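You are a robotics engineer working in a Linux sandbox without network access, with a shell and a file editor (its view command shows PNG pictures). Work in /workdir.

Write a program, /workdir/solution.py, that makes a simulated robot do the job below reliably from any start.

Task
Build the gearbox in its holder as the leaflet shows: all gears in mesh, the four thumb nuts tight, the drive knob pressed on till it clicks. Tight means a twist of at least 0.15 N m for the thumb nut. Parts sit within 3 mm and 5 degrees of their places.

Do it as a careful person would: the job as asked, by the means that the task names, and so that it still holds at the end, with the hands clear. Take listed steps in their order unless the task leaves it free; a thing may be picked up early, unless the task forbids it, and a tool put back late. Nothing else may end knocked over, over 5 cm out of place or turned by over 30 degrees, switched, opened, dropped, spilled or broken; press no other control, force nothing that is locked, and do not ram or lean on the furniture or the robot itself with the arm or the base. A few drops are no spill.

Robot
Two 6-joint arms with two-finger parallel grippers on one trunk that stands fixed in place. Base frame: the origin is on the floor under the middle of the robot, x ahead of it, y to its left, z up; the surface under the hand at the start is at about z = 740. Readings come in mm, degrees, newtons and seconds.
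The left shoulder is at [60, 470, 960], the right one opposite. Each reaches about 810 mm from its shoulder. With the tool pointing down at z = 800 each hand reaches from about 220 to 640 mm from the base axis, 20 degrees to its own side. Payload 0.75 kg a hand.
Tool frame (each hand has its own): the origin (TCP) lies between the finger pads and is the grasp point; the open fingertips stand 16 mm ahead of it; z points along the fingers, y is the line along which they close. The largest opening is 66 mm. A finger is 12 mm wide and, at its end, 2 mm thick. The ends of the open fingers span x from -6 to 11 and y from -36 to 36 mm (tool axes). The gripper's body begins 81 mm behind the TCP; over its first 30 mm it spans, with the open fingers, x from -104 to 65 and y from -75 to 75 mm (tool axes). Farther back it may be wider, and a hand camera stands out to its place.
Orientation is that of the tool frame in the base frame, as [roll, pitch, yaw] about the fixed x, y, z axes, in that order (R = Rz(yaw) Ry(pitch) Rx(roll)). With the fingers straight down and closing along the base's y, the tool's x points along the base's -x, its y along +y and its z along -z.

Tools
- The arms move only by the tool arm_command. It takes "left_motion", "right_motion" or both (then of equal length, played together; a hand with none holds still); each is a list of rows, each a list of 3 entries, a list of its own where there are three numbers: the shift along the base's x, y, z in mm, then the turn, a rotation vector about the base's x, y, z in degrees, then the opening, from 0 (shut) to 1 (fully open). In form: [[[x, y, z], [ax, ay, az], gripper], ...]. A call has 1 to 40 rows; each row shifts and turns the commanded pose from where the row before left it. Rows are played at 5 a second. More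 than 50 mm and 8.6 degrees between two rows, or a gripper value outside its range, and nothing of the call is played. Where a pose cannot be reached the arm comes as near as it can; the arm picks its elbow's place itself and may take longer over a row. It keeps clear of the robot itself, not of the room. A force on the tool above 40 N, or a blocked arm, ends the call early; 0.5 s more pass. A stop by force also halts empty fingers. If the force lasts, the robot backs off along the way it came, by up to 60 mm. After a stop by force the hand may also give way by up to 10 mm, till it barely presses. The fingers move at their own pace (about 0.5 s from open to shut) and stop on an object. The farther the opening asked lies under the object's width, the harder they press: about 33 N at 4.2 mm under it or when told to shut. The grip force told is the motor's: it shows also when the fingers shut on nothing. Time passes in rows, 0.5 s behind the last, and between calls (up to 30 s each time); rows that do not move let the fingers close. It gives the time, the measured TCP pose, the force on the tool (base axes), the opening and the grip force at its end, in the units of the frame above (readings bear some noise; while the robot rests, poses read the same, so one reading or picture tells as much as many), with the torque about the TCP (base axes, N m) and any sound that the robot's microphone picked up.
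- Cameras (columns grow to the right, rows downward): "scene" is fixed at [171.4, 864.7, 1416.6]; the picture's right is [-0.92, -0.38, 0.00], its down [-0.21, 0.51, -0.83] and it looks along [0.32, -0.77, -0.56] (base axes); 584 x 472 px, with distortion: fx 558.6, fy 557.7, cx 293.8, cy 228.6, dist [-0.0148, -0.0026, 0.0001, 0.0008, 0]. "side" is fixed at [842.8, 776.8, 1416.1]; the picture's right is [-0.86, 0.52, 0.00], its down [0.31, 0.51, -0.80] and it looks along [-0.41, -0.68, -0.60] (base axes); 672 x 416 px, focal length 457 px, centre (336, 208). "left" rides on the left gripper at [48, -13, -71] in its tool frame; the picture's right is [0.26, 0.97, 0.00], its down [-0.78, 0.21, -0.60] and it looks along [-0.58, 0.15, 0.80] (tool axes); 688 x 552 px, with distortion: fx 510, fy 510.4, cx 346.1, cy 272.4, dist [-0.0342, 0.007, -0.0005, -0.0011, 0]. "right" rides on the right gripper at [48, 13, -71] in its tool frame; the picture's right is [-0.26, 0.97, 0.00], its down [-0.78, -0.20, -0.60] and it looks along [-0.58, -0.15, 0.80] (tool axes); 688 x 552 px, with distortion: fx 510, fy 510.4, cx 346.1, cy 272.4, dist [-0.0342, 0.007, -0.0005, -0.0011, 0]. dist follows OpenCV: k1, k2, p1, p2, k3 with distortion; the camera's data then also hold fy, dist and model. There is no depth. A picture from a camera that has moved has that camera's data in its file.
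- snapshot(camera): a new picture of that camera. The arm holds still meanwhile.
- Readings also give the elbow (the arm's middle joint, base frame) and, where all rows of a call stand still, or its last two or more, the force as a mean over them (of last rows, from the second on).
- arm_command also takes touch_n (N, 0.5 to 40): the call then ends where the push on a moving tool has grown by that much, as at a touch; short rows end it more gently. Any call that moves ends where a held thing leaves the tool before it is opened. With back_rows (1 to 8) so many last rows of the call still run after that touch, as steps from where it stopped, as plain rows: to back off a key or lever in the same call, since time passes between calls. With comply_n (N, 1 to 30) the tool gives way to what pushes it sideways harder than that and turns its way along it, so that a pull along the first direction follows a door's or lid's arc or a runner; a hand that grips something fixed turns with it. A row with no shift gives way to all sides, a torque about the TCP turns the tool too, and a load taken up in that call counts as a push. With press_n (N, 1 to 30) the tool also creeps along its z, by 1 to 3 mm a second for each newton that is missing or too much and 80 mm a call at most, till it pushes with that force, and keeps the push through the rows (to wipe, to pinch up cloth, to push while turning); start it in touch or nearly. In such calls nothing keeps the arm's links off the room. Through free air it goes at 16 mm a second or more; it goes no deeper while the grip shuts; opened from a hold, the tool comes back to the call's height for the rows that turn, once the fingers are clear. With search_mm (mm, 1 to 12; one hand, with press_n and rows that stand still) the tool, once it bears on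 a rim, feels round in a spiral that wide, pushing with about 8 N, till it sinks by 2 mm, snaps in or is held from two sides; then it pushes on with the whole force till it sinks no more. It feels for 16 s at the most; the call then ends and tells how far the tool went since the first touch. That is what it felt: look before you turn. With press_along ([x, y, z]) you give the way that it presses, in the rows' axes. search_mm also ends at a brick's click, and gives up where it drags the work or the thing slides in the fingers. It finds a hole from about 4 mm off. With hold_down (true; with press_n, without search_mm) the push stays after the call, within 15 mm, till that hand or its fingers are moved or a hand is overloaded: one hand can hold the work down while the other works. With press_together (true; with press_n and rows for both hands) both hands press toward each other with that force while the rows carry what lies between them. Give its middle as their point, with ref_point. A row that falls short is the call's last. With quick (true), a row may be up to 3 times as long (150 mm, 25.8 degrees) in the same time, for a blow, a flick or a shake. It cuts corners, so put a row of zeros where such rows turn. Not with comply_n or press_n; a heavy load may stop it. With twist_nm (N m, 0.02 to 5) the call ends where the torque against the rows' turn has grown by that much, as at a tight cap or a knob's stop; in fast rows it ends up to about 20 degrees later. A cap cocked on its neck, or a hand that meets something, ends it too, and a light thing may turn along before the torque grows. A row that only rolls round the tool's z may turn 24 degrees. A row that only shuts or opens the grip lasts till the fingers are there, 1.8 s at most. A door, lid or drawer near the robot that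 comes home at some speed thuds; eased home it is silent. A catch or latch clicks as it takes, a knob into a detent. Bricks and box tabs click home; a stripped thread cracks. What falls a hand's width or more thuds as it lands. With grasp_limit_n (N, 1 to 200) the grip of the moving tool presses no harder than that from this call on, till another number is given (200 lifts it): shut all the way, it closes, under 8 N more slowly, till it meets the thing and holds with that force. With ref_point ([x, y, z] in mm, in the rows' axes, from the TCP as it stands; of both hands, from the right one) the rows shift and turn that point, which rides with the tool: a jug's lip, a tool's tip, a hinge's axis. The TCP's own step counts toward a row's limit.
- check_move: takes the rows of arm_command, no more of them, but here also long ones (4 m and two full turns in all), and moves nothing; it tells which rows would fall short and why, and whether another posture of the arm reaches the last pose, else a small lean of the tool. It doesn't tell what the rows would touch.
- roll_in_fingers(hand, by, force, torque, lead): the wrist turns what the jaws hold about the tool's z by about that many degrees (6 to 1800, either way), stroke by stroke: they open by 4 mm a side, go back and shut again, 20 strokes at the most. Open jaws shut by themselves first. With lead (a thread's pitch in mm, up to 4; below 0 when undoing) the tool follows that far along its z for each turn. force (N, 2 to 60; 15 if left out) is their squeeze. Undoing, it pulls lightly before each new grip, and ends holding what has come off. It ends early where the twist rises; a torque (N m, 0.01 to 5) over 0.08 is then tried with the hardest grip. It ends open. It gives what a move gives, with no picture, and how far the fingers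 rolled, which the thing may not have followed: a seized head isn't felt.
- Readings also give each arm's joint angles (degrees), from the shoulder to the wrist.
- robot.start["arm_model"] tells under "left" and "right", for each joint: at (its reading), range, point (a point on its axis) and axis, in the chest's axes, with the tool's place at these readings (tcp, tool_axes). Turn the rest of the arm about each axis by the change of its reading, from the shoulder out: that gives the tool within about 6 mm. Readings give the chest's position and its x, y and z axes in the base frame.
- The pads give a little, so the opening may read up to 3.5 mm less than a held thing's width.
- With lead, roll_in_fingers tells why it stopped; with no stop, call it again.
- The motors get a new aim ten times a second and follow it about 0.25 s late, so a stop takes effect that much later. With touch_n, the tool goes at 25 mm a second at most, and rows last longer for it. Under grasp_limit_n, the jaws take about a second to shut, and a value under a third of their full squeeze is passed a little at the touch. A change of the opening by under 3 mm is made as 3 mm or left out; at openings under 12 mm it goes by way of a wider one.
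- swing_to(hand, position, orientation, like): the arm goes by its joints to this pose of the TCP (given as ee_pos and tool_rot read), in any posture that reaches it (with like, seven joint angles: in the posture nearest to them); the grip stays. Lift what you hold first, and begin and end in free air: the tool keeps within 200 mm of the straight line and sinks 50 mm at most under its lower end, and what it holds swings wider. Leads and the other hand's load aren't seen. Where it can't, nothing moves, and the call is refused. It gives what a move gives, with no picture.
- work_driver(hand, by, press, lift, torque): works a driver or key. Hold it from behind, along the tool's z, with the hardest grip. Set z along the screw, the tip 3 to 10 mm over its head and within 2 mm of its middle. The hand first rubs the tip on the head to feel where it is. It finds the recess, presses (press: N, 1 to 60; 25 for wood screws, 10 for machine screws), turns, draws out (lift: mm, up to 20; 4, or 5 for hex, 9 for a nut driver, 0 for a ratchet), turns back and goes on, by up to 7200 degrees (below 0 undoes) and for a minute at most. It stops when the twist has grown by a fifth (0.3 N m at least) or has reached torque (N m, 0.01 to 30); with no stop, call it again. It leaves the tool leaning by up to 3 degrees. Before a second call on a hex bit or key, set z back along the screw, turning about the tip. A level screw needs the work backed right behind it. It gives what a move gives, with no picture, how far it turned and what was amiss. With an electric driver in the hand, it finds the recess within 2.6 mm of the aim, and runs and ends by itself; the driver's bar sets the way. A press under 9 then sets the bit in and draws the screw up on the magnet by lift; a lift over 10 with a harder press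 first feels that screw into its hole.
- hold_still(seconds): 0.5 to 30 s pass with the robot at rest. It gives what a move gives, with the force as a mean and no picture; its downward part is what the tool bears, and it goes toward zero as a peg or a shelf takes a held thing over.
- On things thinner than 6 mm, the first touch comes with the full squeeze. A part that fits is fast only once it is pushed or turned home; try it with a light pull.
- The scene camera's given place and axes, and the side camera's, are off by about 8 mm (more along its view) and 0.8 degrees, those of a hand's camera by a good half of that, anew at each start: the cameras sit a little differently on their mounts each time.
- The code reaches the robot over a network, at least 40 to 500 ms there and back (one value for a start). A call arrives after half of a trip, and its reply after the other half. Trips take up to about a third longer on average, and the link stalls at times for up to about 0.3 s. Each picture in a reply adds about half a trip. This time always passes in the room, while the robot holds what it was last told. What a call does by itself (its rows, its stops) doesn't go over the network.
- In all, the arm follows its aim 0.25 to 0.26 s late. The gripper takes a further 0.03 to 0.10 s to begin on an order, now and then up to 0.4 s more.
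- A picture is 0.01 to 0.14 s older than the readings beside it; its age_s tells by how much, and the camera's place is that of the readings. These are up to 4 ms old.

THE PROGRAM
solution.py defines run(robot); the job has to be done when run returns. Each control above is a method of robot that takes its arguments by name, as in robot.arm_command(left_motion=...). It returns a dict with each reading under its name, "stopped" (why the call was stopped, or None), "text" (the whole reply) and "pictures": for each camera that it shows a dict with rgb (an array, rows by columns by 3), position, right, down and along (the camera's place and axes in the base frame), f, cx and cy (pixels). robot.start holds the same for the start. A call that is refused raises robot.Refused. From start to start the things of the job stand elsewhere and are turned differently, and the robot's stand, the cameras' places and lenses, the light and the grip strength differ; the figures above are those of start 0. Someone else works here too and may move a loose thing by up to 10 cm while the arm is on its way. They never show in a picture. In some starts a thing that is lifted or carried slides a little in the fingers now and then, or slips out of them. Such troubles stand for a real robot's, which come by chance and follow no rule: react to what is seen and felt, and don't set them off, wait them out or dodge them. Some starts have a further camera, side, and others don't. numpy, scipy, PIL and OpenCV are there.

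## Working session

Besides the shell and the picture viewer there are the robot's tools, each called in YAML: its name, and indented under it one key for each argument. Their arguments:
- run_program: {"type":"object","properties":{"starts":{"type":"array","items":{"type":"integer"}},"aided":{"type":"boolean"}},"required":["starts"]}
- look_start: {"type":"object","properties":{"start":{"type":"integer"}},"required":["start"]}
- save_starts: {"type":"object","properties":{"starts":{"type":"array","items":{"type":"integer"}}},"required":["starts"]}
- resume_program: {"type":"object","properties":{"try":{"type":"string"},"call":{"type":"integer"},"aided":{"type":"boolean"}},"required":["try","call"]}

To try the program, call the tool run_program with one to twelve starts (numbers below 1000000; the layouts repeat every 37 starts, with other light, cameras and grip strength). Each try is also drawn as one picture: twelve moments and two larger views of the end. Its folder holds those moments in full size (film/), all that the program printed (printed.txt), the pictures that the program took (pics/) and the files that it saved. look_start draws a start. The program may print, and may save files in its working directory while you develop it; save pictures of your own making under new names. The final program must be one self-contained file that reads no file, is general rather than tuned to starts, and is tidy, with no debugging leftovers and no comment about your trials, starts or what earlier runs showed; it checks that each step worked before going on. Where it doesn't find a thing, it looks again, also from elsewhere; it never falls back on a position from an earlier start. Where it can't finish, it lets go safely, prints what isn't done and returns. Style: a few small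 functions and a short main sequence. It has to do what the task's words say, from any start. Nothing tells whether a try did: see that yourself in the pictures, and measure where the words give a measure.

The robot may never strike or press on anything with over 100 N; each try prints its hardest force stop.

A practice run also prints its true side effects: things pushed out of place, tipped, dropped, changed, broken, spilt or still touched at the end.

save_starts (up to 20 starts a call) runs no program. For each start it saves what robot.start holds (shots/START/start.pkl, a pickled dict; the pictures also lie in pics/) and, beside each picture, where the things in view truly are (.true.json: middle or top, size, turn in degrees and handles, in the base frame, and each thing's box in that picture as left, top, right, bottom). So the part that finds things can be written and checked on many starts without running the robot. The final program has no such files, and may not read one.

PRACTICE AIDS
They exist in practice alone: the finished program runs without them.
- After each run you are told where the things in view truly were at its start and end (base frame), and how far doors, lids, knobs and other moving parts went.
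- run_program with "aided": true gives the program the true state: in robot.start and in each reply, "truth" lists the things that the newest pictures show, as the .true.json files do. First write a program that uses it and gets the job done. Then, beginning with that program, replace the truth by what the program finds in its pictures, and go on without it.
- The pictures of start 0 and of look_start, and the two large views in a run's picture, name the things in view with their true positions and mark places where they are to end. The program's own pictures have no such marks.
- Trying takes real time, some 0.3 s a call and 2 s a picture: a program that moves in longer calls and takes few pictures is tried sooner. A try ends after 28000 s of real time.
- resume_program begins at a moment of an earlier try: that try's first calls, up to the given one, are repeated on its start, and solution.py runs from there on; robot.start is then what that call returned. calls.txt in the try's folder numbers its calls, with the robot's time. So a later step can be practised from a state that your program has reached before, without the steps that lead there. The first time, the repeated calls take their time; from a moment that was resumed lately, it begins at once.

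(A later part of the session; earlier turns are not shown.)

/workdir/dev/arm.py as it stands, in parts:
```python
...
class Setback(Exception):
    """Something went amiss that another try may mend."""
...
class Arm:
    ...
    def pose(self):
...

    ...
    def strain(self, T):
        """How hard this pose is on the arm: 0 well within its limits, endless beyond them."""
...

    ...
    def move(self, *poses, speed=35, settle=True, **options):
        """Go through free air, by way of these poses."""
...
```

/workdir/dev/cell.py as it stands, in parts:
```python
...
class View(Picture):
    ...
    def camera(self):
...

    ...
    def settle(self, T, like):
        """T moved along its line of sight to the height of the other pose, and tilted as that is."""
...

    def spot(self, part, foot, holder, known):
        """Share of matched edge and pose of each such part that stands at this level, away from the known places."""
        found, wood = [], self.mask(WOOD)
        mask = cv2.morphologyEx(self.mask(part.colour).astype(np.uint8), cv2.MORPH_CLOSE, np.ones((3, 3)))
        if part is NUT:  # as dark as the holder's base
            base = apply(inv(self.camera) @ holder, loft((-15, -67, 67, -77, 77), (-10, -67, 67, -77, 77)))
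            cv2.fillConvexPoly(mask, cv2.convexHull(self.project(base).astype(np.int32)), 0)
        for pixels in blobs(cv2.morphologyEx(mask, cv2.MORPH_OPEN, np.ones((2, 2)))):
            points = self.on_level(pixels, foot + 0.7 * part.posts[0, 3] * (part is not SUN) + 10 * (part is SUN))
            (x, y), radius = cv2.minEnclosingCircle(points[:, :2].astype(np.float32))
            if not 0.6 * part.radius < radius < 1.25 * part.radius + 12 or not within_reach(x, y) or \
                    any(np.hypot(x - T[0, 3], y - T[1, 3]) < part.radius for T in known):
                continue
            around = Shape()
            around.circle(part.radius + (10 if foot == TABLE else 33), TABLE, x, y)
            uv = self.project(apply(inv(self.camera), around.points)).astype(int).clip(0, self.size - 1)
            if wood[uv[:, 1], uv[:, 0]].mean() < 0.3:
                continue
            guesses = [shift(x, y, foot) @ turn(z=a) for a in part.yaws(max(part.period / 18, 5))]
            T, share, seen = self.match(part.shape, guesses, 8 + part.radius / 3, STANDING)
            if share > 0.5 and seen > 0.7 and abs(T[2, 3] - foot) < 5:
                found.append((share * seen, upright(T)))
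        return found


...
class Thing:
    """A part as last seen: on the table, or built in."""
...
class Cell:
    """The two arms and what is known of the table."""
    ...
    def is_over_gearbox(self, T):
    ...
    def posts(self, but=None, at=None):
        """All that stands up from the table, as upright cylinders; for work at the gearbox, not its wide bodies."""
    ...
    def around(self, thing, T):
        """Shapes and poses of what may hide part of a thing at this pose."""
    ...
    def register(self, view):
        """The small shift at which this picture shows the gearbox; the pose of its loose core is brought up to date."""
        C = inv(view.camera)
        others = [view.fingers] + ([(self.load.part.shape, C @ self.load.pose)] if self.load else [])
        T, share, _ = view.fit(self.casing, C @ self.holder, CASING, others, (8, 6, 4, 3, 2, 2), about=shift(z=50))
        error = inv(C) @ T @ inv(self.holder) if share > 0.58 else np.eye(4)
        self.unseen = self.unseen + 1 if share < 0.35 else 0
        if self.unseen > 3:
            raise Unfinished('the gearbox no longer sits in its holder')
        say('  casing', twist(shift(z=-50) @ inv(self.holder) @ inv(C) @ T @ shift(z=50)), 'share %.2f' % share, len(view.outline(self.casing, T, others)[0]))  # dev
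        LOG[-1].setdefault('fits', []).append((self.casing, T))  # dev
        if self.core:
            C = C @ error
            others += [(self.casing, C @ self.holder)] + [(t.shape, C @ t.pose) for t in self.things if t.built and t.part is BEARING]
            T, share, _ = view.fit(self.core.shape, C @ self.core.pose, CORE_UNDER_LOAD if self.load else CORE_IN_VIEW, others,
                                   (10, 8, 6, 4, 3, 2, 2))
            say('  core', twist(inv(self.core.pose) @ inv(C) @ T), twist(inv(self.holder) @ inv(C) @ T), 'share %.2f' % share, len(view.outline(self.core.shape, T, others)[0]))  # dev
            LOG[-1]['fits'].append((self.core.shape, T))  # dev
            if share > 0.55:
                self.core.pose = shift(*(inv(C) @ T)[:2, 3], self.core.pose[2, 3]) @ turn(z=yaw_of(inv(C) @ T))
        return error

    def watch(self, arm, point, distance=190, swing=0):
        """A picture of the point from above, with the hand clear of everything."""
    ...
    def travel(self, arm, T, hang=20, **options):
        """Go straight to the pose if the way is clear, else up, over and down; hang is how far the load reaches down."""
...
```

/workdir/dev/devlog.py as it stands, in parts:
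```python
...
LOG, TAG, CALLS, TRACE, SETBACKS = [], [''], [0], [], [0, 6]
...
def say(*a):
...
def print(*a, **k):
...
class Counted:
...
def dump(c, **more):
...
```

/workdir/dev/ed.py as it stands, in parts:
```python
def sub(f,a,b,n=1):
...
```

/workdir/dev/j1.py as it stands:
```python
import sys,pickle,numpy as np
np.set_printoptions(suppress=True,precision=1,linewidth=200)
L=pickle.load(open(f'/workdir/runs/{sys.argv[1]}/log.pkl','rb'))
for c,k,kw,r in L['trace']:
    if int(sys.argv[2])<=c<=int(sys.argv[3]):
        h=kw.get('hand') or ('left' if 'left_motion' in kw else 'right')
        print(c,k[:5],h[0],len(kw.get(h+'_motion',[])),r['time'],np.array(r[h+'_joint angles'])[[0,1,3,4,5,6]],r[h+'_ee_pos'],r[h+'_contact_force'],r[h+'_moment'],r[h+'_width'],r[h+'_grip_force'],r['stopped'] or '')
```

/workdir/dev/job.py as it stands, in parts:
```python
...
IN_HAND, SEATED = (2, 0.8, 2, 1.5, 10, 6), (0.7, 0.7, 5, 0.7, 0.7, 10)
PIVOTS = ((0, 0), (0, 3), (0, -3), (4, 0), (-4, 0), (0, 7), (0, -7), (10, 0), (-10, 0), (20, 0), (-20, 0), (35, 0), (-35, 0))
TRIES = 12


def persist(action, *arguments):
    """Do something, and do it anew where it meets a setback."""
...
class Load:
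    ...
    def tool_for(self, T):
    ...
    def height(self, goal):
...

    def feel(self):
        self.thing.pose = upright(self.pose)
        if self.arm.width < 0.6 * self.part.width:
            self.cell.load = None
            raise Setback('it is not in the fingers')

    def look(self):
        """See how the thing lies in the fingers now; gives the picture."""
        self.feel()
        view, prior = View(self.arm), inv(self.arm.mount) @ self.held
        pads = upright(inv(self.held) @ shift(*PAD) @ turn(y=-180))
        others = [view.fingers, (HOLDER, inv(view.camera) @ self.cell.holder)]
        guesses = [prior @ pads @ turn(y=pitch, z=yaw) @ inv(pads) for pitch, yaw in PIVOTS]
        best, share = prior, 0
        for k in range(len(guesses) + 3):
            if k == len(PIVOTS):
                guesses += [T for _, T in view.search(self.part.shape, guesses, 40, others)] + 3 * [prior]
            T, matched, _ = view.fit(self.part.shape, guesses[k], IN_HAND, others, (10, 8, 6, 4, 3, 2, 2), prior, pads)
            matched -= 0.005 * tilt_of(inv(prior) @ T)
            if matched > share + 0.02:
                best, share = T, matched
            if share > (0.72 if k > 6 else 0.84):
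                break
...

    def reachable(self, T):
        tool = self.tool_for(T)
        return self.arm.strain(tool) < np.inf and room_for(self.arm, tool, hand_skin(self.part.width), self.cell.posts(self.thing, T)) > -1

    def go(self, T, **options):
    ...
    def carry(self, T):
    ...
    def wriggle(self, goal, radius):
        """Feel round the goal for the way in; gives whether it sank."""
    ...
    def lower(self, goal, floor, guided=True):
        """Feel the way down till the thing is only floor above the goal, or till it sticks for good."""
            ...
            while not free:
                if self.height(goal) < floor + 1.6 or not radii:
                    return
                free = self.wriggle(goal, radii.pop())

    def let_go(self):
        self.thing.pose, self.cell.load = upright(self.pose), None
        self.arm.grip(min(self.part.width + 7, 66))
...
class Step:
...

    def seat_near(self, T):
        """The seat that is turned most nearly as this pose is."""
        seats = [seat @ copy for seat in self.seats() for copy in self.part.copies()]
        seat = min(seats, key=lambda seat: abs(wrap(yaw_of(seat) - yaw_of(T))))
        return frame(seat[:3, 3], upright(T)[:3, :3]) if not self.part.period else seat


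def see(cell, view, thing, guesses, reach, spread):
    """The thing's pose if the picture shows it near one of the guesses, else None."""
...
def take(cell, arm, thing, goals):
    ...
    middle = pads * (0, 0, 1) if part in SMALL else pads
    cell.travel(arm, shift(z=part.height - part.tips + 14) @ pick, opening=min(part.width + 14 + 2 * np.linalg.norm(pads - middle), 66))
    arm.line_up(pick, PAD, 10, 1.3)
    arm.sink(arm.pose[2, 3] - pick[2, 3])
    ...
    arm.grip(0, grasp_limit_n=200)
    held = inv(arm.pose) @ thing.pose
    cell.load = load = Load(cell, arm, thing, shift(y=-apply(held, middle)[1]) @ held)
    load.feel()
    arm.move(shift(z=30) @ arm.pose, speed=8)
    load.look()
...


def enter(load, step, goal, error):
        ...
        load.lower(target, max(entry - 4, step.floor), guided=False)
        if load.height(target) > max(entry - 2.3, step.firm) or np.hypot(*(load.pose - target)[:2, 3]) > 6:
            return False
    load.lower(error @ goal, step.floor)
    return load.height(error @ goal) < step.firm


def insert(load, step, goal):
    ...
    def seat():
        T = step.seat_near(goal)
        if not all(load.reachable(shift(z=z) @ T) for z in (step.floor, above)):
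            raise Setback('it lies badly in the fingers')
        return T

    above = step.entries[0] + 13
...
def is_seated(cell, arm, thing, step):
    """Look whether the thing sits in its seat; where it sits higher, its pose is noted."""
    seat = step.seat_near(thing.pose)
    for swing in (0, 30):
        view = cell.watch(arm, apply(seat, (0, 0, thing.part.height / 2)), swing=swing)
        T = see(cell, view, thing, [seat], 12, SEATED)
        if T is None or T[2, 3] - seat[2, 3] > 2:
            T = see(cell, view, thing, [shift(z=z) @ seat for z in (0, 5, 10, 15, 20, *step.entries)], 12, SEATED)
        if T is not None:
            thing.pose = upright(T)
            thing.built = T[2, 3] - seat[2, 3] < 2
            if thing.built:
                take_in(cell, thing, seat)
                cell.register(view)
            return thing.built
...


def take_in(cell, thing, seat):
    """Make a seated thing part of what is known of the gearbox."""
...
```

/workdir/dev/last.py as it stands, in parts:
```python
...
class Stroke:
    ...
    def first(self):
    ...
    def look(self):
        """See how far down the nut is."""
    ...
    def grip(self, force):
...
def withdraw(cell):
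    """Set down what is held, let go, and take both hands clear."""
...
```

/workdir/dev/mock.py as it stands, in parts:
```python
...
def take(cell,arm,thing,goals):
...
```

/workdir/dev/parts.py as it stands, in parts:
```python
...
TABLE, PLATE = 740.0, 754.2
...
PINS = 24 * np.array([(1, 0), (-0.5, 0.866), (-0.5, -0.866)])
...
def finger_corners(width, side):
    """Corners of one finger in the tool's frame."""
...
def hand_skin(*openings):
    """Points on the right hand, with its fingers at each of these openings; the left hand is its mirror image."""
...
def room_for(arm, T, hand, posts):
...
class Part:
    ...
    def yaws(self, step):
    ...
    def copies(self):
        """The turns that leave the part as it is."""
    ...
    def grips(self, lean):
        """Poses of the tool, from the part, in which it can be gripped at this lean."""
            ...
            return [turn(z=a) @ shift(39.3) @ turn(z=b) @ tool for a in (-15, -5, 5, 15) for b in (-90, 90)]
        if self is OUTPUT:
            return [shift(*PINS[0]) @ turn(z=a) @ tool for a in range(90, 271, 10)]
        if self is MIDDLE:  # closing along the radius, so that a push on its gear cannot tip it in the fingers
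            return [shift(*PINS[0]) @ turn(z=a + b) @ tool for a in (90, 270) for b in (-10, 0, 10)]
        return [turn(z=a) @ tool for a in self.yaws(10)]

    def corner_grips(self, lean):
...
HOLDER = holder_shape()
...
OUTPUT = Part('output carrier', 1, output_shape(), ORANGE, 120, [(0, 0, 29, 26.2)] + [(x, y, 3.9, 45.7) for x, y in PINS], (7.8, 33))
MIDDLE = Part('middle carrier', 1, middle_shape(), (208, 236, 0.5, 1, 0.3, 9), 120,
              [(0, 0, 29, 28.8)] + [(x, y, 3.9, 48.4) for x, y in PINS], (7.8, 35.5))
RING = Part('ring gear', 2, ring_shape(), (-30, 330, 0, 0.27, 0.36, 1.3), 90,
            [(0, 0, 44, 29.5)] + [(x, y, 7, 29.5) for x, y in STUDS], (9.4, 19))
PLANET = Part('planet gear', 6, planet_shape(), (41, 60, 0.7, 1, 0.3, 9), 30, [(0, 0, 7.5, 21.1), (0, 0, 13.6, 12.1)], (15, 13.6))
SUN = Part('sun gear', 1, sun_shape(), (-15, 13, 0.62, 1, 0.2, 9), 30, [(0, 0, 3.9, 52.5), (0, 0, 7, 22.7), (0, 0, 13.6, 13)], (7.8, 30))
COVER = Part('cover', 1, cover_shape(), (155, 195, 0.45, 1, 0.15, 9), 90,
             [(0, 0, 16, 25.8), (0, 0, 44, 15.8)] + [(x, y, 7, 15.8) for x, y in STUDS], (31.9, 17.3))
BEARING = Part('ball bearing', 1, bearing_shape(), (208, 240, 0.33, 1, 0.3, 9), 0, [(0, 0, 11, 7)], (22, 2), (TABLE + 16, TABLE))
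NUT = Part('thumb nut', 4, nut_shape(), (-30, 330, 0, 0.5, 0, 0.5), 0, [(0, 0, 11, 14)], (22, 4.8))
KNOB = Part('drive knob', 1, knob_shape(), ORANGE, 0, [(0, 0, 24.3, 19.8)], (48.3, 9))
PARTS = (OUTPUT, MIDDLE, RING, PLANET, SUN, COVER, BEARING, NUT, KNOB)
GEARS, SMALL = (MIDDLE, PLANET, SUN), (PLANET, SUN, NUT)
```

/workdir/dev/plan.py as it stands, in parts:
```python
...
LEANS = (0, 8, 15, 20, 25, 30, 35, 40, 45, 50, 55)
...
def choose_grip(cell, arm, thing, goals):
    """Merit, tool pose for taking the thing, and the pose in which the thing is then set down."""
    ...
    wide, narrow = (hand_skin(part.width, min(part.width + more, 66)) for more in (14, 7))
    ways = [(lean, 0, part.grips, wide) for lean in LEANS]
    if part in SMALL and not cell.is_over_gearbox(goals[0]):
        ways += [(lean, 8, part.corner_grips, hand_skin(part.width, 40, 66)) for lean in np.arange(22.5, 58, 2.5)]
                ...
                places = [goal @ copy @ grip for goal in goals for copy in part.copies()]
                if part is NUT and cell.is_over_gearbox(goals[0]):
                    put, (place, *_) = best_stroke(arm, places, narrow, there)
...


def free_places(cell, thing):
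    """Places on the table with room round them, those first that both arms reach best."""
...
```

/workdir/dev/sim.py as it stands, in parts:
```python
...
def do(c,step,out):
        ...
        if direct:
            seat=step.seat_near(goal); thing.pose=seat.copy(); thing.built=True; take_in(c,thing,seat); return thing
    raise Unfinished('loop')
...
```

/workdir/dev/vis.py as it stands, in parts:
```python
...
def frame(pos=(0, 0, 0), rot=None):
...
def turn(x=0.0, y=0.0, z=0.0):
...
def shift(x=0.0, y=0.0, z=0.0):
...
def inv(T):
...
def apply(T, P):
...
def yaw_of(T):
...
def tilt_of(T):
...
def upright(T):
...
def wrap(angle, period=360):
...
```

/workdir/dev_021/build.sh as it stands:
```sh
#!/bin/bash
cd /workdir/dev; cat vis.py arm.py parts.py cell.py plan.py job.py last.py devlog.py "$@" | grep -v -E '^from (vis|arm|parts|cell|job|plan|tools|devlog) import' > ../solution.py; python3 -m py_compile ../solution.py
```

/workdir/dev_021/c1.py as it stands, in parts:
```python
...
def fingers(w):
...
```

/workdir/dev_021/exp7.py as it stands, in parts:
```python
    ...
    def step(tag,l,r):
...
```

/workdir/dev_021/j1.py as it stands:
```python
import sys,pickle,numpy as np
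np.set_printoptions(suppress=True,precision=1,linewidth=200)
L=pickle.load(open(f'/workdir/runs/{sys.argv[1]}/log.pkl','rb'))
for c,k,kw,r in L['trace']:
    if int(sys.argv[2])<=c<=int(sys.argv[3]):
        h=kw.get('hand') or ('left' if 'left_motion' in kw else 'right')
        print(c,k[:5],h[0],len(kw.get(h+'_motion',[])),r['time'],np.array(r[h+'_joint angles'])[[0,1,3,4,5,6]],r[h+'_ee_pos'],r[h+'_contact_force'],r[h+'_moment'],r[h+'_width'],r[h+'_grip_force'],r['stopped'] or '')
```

View /workdir/pics/a.png

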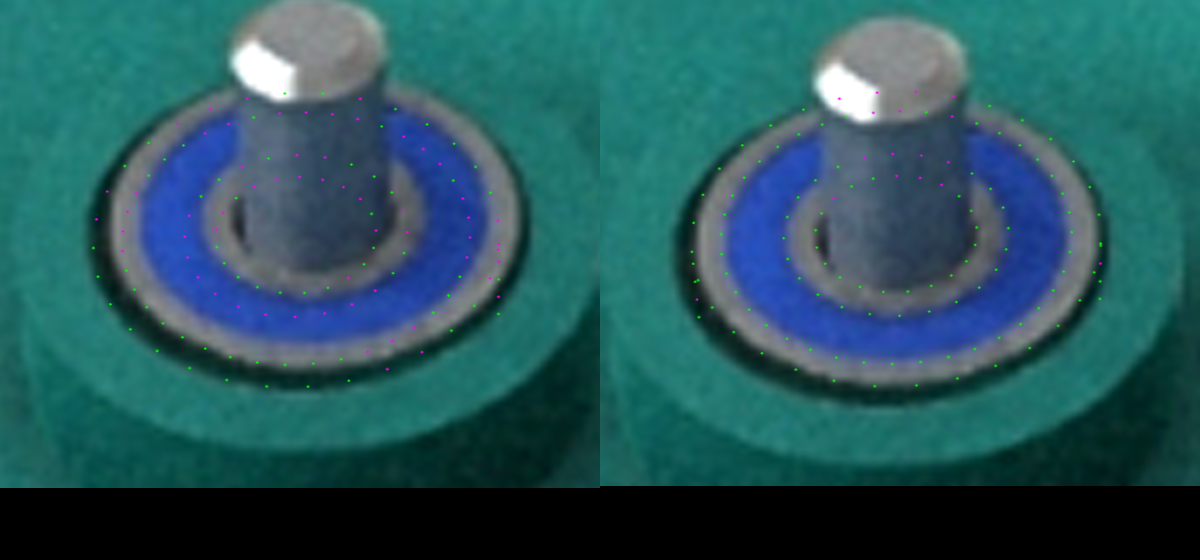

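```bash
cd /workdir; sed -n 456,510p runs/024_start0/log.txt | cut -c1-140; cd dev; python3 j1.py 024_start0 387 420 | cut -c1-150
```

```text
   move [ 0.09 -0.91  2.11  0.08 -0.84 -0.16] [-0.  1.  1. -0. -1.  0.] [-4.41  0.12  0.05] F 3.4
  [pic 84 call 388 t 668]
  in hand [-0.04 -0.   -0.02 -0.14 -0.02  0.3 ] share 0.80 7 width 6.7
  casing [ 0.76  0.17  0.64  0.04 -0.02 -0.13] share 0.78 108
  core [-0.12  0.1  -0.37 -0.03 -0.03  0.11] [  1.22   0.36  18.23  -0.04  -0.01 -53.72] share 0.85 61
   move [-0.1  -0.09  0.99  0.1  -0.56 -0.29] [-0. -0.  1.  0. -1. -0.] [-4.24  0.88 -3.  ] F -1.3
   line [-1.24 -0.81] [-0.   -0.08  0.17] h 11.9 F -1.3
   line [0.08 0.09] [ 0.25 -0.36  0.28] h 12.1 F -2.7
   sink 11.1 [ 1.66  0.5  26.08  0.17 -0.2  -0.31] F 2.9 
   sink 6.0 [ 2.65  1.   24.68  0.29 -0.39 -0.29] F 2.7 
   spiral 1.6 [-0.27  0.7  19.36 -0.26  0.37 -0.01] F 1.9
   sink 2.5 [-0.34  0.59 16.16 -0.3   0.39  0.08] F 0.7 
   line [ 1.01 -0.68] [ 0.71 -0.48 -0.08] h 4.6 F 0.7
   line [-1.76 -0.29] [-0.15 -0.13  0.41] h 3.5 F -0.9
   line [ 1.06 -0.23] [ 0.53 -0.45  0.19] h 7.6 F -4.8
   line [-1.89  0.91] [ 0.46  0.27 -0.06] h 12.7 F -2.7
   line [ 0.56 -0.85] [ 0.75 -0.28  0.37] h 11.4 F -1.7
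   line [-2.02  0.95] [ 0.12 -0.07  0.76] h 13.3 F 1.3
   line [0.06 0.43] [ 0.59 -0.47  0.78] h 6.2 F 0.8
   sink 5.2 [ 1.15 -0.13 11.97 -0.36  0.45 -0.75] F 0.9 
   sink 3.9 [ 1.28 -0.14 11.88 -0.43  0.43 -0.72] F 2.7 
   spiral 1.6 [ 2.17  0.82 11.48 -0.61  0.09 -0.11] F 3.4
   spiral 2.2 [ 1.67 -0.71 11.88 -1.05  0.3   0.21] F 2.3
   spiral 2.8 [ 1.92 -1.11 11.37 -1.12  0.32  0.35] F 4.4
  stuck at 12.0
   move [-0.1   0.63 -0.72  0.03  0.52 -0.12] [ 0. -1. -1.  0.  1. -0.] [-1.98 -0.2  -2.97] F -5.0
  [pic 85 call 407 t 708]
  in hand [ 0.32 -0.09  0.16 -0.88 -3.37  2.2 ] share 0.73 7 width 6.7
  casing [ 0.45  0.63  0.88  0.02 -0.02  0.04] share 0.69 111
  core [ 0.22  0.01 -0.6  -0.03 -0.   -3.24] [  1.35   0.18  18.    -0.03   0.01 -56.97] share 0.83 65
   move [-0.09  1.02 -1.77  0.64  1.08 -0.34] [ 1.  1. -1. -1.  1.  1.] [-1.13 -0.38 -2.02] F -0.4
   line [0.33 0.72] [ 0.15  0.48 -0.05] h 9.3 F -0.4
   line [-0.12  0.75] [-0.17  0.19  0.94] h 13.0 F -1.0
   line [-0.62  0.87] [0.05 0.41 0.71] h 4.3 F 0.0
   line [ 1.61 -0.48] [0.6  0.18 0.73] h 3.3 F -1.7
   line [-1.24  0.87] [0.08 0.59 1.14] h 11.4 F -1.7
   line [-0.41  0.17] [0.42 0.36 1.48] h 22.3 F -0.9
   sink 21.3 [ 1.09 -0.31 17.87 -0.7  -0.25 -1.5 ] F -0.2 
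   line [0.64 0.93] [1.03 0.07 1.5 ] h 6.3 F -0.2
   line [-2.64  0.65] [0.53 0.45 2.09] h 12.7 F -1.0
   line [0.34 1.05] [ 1.02 -0.1   2.55] h 17.5 F 0.5
   line [-1.27 -1.13] [ 0.58 -0.06  3.  ] h 18.0 F 4.3
   line [0.11 0.67] [ 1.11 -0.03  2.87] h 14.5 F 3.1
   line [-0.49  1.16] [ 0.64 -0.03  3.84] h 12.8 F 2.9
   line [-0.26  1.06] [ 0.89 -0.25  1.84] h 11.5 F -0.3
   line [-1.27  0.17] [ 0.79 -0.22  1.8 ] h 13.3 F -0.7
   sink 12.3 [ 3.54  2.   24.08 -0.04 -0.65 -1.83] F 2.4 
   sink 4.5 [ 3.02  1.64 16.67 -0.47 -0.26 -1.67] F 1.5 
   sink 4.5 [ 2.96  0.97 17.28 -0.52 -0.25 -1.81] F 3.2 
   spiral 1.6 [ 1.87  0.5  25.07 -1.37 -0.54  0.05] F 3.5
   spiral 2.2 [ 1.35 -0.38 24.88 -1.8  -0.46  0.28] F 2.5
   spiral 2.8 [ 0.52 -2.11 13.87 -2.08  0.06  0.14] F 1.1
   sink 4.5 [ 2.69 -1.57 10.81 -2.13 -0.57  0.6 ] F 8.7 
   sink 2.7 [ 3.83 -0.86 10.35 -2.32 -1.28  0.91] F 10.4 
  stuck at 11.2
387 arm_c r 8 668.0 [49.1 56.1 39.4 -4.3 47.9  3.1] [526.9, 51.5, 889.3] [2.4, 2.6, 3.4] [-0.17, 0.11, -0.05] 6.7 33.3 
389 arm_c r 4 670.0 [49.  55.9 40.7 -4.1 46.3  3.1] [527.6, 51.8, 885.8] [9.7, 11.7, -1.3] [-0.22, 0.12, -0.06] 6.7 32.7 
390 arm_c r 3 671.2 [48.9 55.8 40.6 -4.  46.9  3.1] [527.7, 50.5, 886.0] [-6.7, -7.7, -2.7] [0.13, -0.15, 0.01] 6.7 32.7 
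391 arm_c r 6 673.1 [48.9 56.4 40.6 -4.1 46.5  3.2] [527.7, 50.3, 879.4] [3.0, 3.6, 2.9] [-0.21, 0.12, -0.03] 6.7 33.0 
392 arm_c r 4 674.5 [48.9 56.6 40.6 -4.1 46.1  3.2] [528.3, 51.0, 878.0] [1.2, 1.1, 2.7] [-0.14, 0.15, 0.0] 6.7 33.5 
393 arm_c r 18 678.8 [49.  57.  40.5 -4.1 46.7  2.9] [526.2, 50.2, 872.7] [2.5, 1.9, 1.9] [-0.18, 0.09, -0.02] 6.7 33.2 
394 arm_c r 3 680.0 [49.  57.2 40.8 -4.1 46.3  2.8] [526.2, 50.1, 869.5] [-9.2, -10.0, 0.7] [0.04, -0.01, 0.01] 6.7 33.0 
395 arm_c r 3 681.3 [48.9 57.2 41.2 -4.2 45.1  3.5] [527.9, 51.1, 868.4] [9.4, 11.0, -0.9] [-0.15, 0.19, -0.03] 6.7 32.6 
396 arm_c r 3 682.5 [48.9 56.7 41.2 -4.2 45.9  3.2] [526.7, 49.9, 872.5] [1.8, 2.0, -4.8] [-0.02, -0.04, 0.01] 6.7 33.4 
397 arm_c r 3 683.8 [49.  56.7 40.7 -4.6 45.5  3. ] [529.2, 51.7, 877.6] [-4.3, -5.4, -2.7] [0.15, -0.14, -0.02] 6.7 32.9 
398 arm_c r 3 685.0 [49.1 56.7 40.7 -4.8 46.2  3.7] [526.6, 51.2, 876.3] [-5.3, -5.6, -1.7] [0.15, -0.17, -0.02] 6.7 32.9 
399 arm_c r 3 686.3 [49.  56.7 40.6 -4.7 45.6  4. ] [529.6, 51.6, 878.2] [7.6, 8.6, 1.3] [-0.16, 0.19, -0.04] 6.7 32.7 
400 arm_c r 3 687.5 [49.  57.3 40.2 -4.7 46.5  4. ] [527.7, 50.2, 871.1] [-8.4, -8.8, 0.8] [-0.02, -0.05, 0.0] 6.7 33.5 
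401 arm_c r 4 689.0 [49.  58.  40.  -4.8 46.4  4. ] [527.8, 50.2, 865.3] [-11.0, -12.9, 0.9] [0.19, -0.06, 0.01] 6.7 32.5 
402 arm_c r 3 690.2 [49.  58.  39.9 -4.9 46.5  4. ] [527.9, 50.3, 865.2] [-8.0, -10.5, 2.7] [-0.05, 0.12, -0.02] 6.7 32.6 
403 arm_c r 18 694.5 [49.1 58.2 39.8 -4.8 46.1  3.3] [528.0, 51.5, 864.8] [-4.5, -6.7, 3.4] [0.12, -0.17, -0.02] 6.7 32.5 
404 arm_c r 26 700.4 [49.  58.2 39.5 -4.8 46.7  2.8] [528.2, 50.3, 865.2] [-10.6, -13.1, 2.3] [0.16, -0.2, -0.03] 6.7 33.0 
405 arm_c r 26 706.2 [49.  58.3 39.4 -4.7 46.7  2.5] [528.6, 50.1, 864.7] [1.9, 0.4, 4.4] [-0.05, -0.02, -0.04] 6.7 33.0 
406 arm_c r 7 708.3 [49.  56.7 37.8 -4.5 49.5  2.3] [528.5, 50.0, 890.4] [0.5, 0.3, -5.0] [0.15, -0.17, 0.01] 6.7 32.8 
408 arm_c r 5 710.4 [ 51.4  62.7  26.5 -13.2  59.3  22.1] [526.1, 51.3, 883.0] [-10.7, -15.2, -0.4] [0.17, -0.09, 0.05] 6.7 33.3 
409 arm_c r 3 711.6 [ 51.4  63.   25.3 -13.3  60.1  23.1] [526.8, 51.7, 886.7] [0.0, 1.6, -1.0] [0.03, 0.02, -0.03] 6.7 33.4 
410 arm_c r 3 712.9 [ 51.5  64.2  24.4 -13.4  60.5  22.8] [526.5, 51.5, 878.0] [-9.4, -13.3, 0.0] [0.21, -0.06, 0.02] 6.7 33.0 
411 arm_c r 3 714.1 [ 51.7  64.2  24.2 -13.6  61.3  22.8] [524.2, 51.0, 877.0] [-0.8, -1.7, -1.7] [-0.08, 0.02, -0.03] 6.7 32.7 
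412 arm_c r 3 715.4 [ 51.6  64.1  23.6 -13.9  60.9  23.3] [527.1, 52.6, 885.0] [-7.2, -8.6, -1.7] [0.1, -0.1, 0.06] 6.7 32.8 
413 arm_c r 3 716.6 [ 51.8  63.8  22.1 -14.   62.2  23.5] [526.7, 53.4, 895.9] [-8.4, -10.8, -0.9] [0.17, -0.1, 0.02] 6.7 32.7 
414 arm_c r 10 719.3 [ 51.8  66.7  20.4 -14.   62.9  23.3] [526.2, 51.6, 870.9] [-9.5, -11.5, -0.2] [0.13, -0.18, 0.02] 6.7 33.2 
415 arm_c r 3 720.5 [ 51.9  67.8  17.4 -14.3  63.8  23.8] [528.0, 54.5, 877.3] [3.1, 4.6, -1.0] [-0.16, 0.1, -0.1] 6.7 32.9 
416 arm_c r 3 721.8 [ 51.9  67.7  16.7 -14.3  65.1  24. ] [527.2, 52.7, 882.1] [-0.1, -0.1, 0.5] [-0.04, -0.01, 0.01] 6.7 33.7 
417 arm_c r 3 723.0 [ 52.1  68.8  14.4 -14.3  66.   24.5] [526.4, 55.0, 882.6] [-1.2, -0.5, 4.3] [-0.15, 0.14, -0.06] 6.7 33.3 
418 arm_c r 3 724.3 [ 52.   69.8  12.9 -14.4  67.1  23.9] [526.8, 53.0, 879.1] [-0.4, -0.6, 3.1] [-0.18, 0.12, -0.03] 6.7 32.5 
419 arm_c r 3 725.5 [ 52.   69.9  13.1 -14.7  66.9  25.1] [527.4, 52.7, 877.4] [-0.8, -1.2, 2.9] [-0.15, 0.1, -0.05] 6.7 33.5 
420 arm_c r 3 726.8 [ 51.7  68.4  16.2 -13.6  65.1  23. ] [527.4, 52.5, 876.1] [1.6, 1.2, -0.3] [-0.04, -0.02, -0.04] 6.7 33.2 
```

```bash
cd /workdir/dev; mkdir -p old2; cp vis.py arm.py parts.py cell.py plan.py job.py last.py old2/; cat > e2.py <<'E'
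from ed import sub
# --- View: slide along the line of sight
sub('cell.py','''    def spot(self, part, foot''','''    def onto_axis(self, T, seat):
        """T moved along its line of sight to where that passes the upright through the seat."""
        sight = self.camera[:3, 3] - T[:3, 3]
        return shift(*sight * ((seat - T)[:2, 3] @ sight[:2]) / (sight[:2] @ sight[:2])) @ T

    def spot(self, part, foot''')
sub('cell.py','''            if share > 0.55:
                self.core.pose''','''            if share > 0.55 and np.hypot(*(inv(C) @ T - self.holder)[:2, 3]) < 2.5:
                self.core.pose''')
sub('job.py','''        T = see(cell, view, thing, [seat], 12, SEATED)
        if T is None or T[2, 3] - seat[2, 3] > 2:
            T = see(cell, view, thing, [shift(z=z) @ seat for z in (0, 5, 10, 15, 20, *step.entries)], 12, SEATED)
        if T is not None:
            thing.pose = upright(T)
            thing.built = T[2, 3] - seat[2, 3] < 2
            if thing.built:
                take_in(cell, thing, seat)
''','''        T = see(cell, view, thing, [shift(z=z) @ seat for z in (0, 2, 6, 11, 16, 21, *step.entries)], 12, SEATED)
        if T is not None:
            T = see(cell, view, thing, [upright(view.onto_axis(T, seat))], 2, SEATED)
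        if T is not None and np.hypot(*(T - seat)[:2, 3]) < 5:
            thing.pose, thing.built = upright(T), T[2, 3] - seat[2, 3] < (4 if thing.part.radius < 20 else 2.5)
            if thing.built:
                thing.pose = upright(view.settle(T, seat))
                take_in(cell, thing, seat)
''')
# --- grips
sub('job.py','''            self.cell.load = None
            raise''','''            self.cell.load = None
            self.arm.grip(self.part.width + 7)
            raise''')
sub('job.py','''    cell.travel(arm, shift(z=part.height - part.tips + 14) @ pick, opening=min(part.width + 14 + 2 * np.linalg.norm(pads - middle), 66))
''','''    opening = min(part.width + 14 + 2 * np.linalg.norm(pads - middle), 66)
    cell.travel(arm, shift(z=part.height - part.tips + 14) @ pick, opening=opening)
''')
sub('job.py','''    held = inv(arm.pose) @ thing.pose
''','''    if not 0.6 * part.width < arm.width < part.width + 3:
        arm.grip(opening)
        raise Setback('the fingers do not close on it')
    held = inv(arm.pose) @ thing.pose
''')
sub('job.py','''    load.feel()
    arm.move(shift(z=30) @ arm.pose, speed=8)''','''    arm.move(shift(z=30) @ arm.pose, speed=8)''')
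sub('job.py','''        others = [view.fingers, (HOLDER, inv(view.camera) @ self.cell.holder)]
''','''        others = [view.fingers] + [(shape, inv(view.camera) @ T) for shape, T in self.cell.around(self.thing, self.pose)]
''')
sub('job.py','''    def reachable(self, T):
        tool = self.tool_for(T)
        return self.arm.strain(tool) < np.inf and room_for(self.arm, tool, hand_skin(self.part.width), self.cell.posts(self.thing, T)) > -1
''','''    def has_slid(self):
        """Whether the fingertips have crept up the thing so far that it is not held firmly."""
        return apply(inv(self.held), finger_corners(0, 1)[:4])[:, 2].min() > self.part.tips + 4

    def merit(self, T):
        """How well the hand can bring the thing to this pose."""
        tool = self.tool_for(T)
        room = room_for(self.arm, tool, hand_skin(self.part.width), self.cell.posts(self.thing, T)) + 1
        return -self.arm.strain(tool) - 8 / min(room, 8) if room > 0 else -np.inf
''')
sub('job.py','''        self.feel()
        return before - self.height(goal) > 0.9
''','''        self.feel()
        if before - self.height(goal) > 0.9:  # or was it only pushed askew in the fingers?
            self.look()
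        return before - self.height(goal) > 0.9
''')
sub('job.py','''                if self.height(goal) < floor + 1.6 or not radii:
                    return
                free = self.wriggle(goal, radii.pop())
''','''                if self.height(goal) < floor + 1.6 or not radii:
                    return
                free = self.wriggle(goal, radii.pop())
                if tilt_of(inv(goal) @ self.pose) > ASKEW:
                    return
''')
sub('job.py','TRIES = 12\n','TRIES, ASKEW = 12, 7\n')
sub('job.py','''np.hypot(*(load.pose - target)[:2, 3]) > 6:
            return False
    load.lower(error @ goal, step.floor)
    return load.height(error @ goal) < step.firm
''','''not load.is_over(target):
            return False
    load.lower(error @ goal, step.floor)
    return load.height(error @ goal) < step.firm and load.is_over(error @ goal)
''')
sub('job.py','''                if tilt_of(inv(goal) @ self.pose) > ASKEW:''','''                if not self.is_over(goal):''')
sub('job.py','''    def feel(self):''','''    def is_over(self, goal):
        return np.hypot(*(self.pose - goal)[:2, 3]) < 5 and tilt_of(inv(goal) @ self.pose) < ASKEW

    def feel(self):''')
sub('job.py','''    def seat_near(self, T):
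        """The seat that is turned most nearly as this pose is."""
        seats = [seat @ copy for seat in self.seats() for copy in self.part.copies()]
        seat = min(seats, key=lambda seat: abs(wrap(yaw_of(seat) - yaw_of(T))))
        return frame(seat[:3, 3], upright(T)[:3, :3]) if not self.part.period else seat
''','''    def seats_near(self, T):
        """Each seat and how far it is turned from this pose, the nearest first."""
        seats = [seat @ copy for seat in self.seats() for copy in self.part.copies()]
        return sorted(((abs(wrap(yaw_of(seat) - yaw_of(T))), seat) for seat in seats), key=lambda pair: pair[0])
''')
sub('job.py','''        T = step.seat_near(goal)
        if not all(load.reachable(shift(z=z) @ T) for z in (step.floor, above)):
            raise Setback('it lies badly in the fingers')
        return T
''','''        merit, T = max(((min(load.merit(shift(z=z) @ T) for z in (step.floor, above)) - angle / 12, T)
                        for angle, T in step.seats_near(goal) if angle < 50), key=lambda pair: pair[0])
        if merit == -np.inf or load.has_slid():
            raise Setback('it lies badly in the fingers')
        return T
''')
sub('job.py','    seat = step.seat_near(thing.pose)\n','    seat = step.seats_near(thing.pose)[0][1]\n')
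sub('sim.py','step.seat_near(goal)','step.seats_near(goal)[0][1]')
# --- middle carrier: radial only for the gearbox
sub('parts.py','''        if self is OUTPUT:
            return [shift(*PINS[0]) @ turn(z=a) @ tool for a in range(90, 271, 10)]
        if self is MIDDLE:  # closing along the radius, so that a push on its gear cannot tip it in the fingers
            return [shift(*PINS[0]) @ turn(z=a + b) @ tool for a in (90, 270) for b in (-10, 0, 10)]
        return [turn(z=a) @ tool for a in self.yaws(10)]
''','''        if self in CARRIERS:
            return [shift(*PINS[0]) @ turn(z=a) @ tool for a in range(80, 281, 10)]
        return [turn(z=a) @ tool for a in self.yaws(10)]

    def firm_grips(self, lean):
        """The grips that close along a carrier's radius, so that a push on its gear cannot tip it in the fingers."""
        return [grip for grip in self.grips(lean) if abs(grip[0, 1]) > 0.97]
''')
sub('parts.py','GEARS, SMALL = (MIDDLE, PLANET, SUN), (PLANET, SUN, NUT)','GEARS, SMALL, CARRIERS = (MIDDLE, PLANET, SUN), (PLANET, SUN, NUT), (OUTPUT, MIDDLE)')
sub('plan.py','''    ways = [(lean, 0, part.grips, wide) for lean in LEANS]
    if part in SMALL and not cell.is_over_gearbox(goals[0]):''','''    inside = cell.is_over_gearbox(goals[0])
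    ways = [(lean, 0, part.firm_grips if part is MIDDLE and inside else part.grips, wide) for lean in LEANS]
    if part in SMALL and not inside:''')
sub('plan.py','if part is NUT and cell.is_over_gearbox(goals[0]):','if part is NUT and inside:')
E
python3 e2.py; cat > exp19.py <<'E'


def run(robot):
    """drop parts from the carrying height and look at how they lie"""
    robot = Counted(robot); cell = Cell(robot); rng = np.random.default_rng(int(abs(robot.start['left_ee_pos'][1] * 10))); notes = []
    try:
        persist(survey, cell)
        for part in (NUT, PLANET, NUT, SUN, PLANET, KNOB, NUT, MIDDLE, OUTPUT, PLANET, BEARING, COVER):
            try:
                things = [t for t in cell.things if t.part is part and not hasattr(t, 'dropped') and t.pose[0, 3] < cell.holder[0, 3] + 60]
                if not things: continue
                thing = things[rng.integers(len(things))]; thing.dropped = True
                cell.things.append(Thing(RING, thing.pose)); places = free_places(cell, Thing(RING, thing.pose))[:100:4] or free_places(cell, thing)[:100:4]; cell.things.pop()
                place = places[rng.integers(len(places))]
                goals = [place @ turn(z=a) for a in part.yaws(30)]
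                merit, arm = max(((choose_grip(cell, arm, thing, goals)[0], arm) for arm in cell.arms), key=lambda p: p[0])
                if merit < -25: continue
                load, goal = take(cell, arm, thing, goals)
                h = rng.choice([60, 125]); load.carry(shift(z=126) @ goal)
                B = shift(z=h - 126) @ arm.pose; lean = rng.uniform(0, 20); A = B @ turn(y=lean)
                arm.move(A); cell.load = None
                with suppress(Setback): arm.grip(part.width + 4)
                thing.pose = goal; first = len(LOG)
                point = np.r_[goal[:2, 3], TABLE + 10]
                for distance, swing in ((260, 0), (200, -35), (200, 35)):
                    cell.watch(arm, point, distance, swing); LOG[-1]['tag'] = 'drop ' + part.name
                notes.append((part.name, first, point, h, lean))
                say('== drop', part.name, first, point, h, lean)
            except Setback as e:
                say('skipped', e)
                with suppress(Setback): persist(put_away, cell)
    except (Unfinished, Setback) as trouble:
        print(f'Not done: {trouble}.')
    finally:
        dump(cell, notes=notes)
    withdraw(cell)
E
./build.sh; timeout 300 python3 sim.py "[15]"; timeout 280 python3 mock.py 021_start3 3 2>&1 | tail -3
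```

```text
15 [530.   0.] 51s mid->(629,2) -17 l lean 50 q2 66 q4 -50 q5 36/26 | rin->(405,233) -3 l lean 0 q2 31 q4 0 q5 45/46 | rin(366,180) -14 r lean 40 q2 65 q4 -29 q5 37/50 | cov(490,-224) -8 r lean 35 q2 33 q4 -72 q5 19/45
The gearbox is built.
== end 0 setbacks; drive knob 1
```

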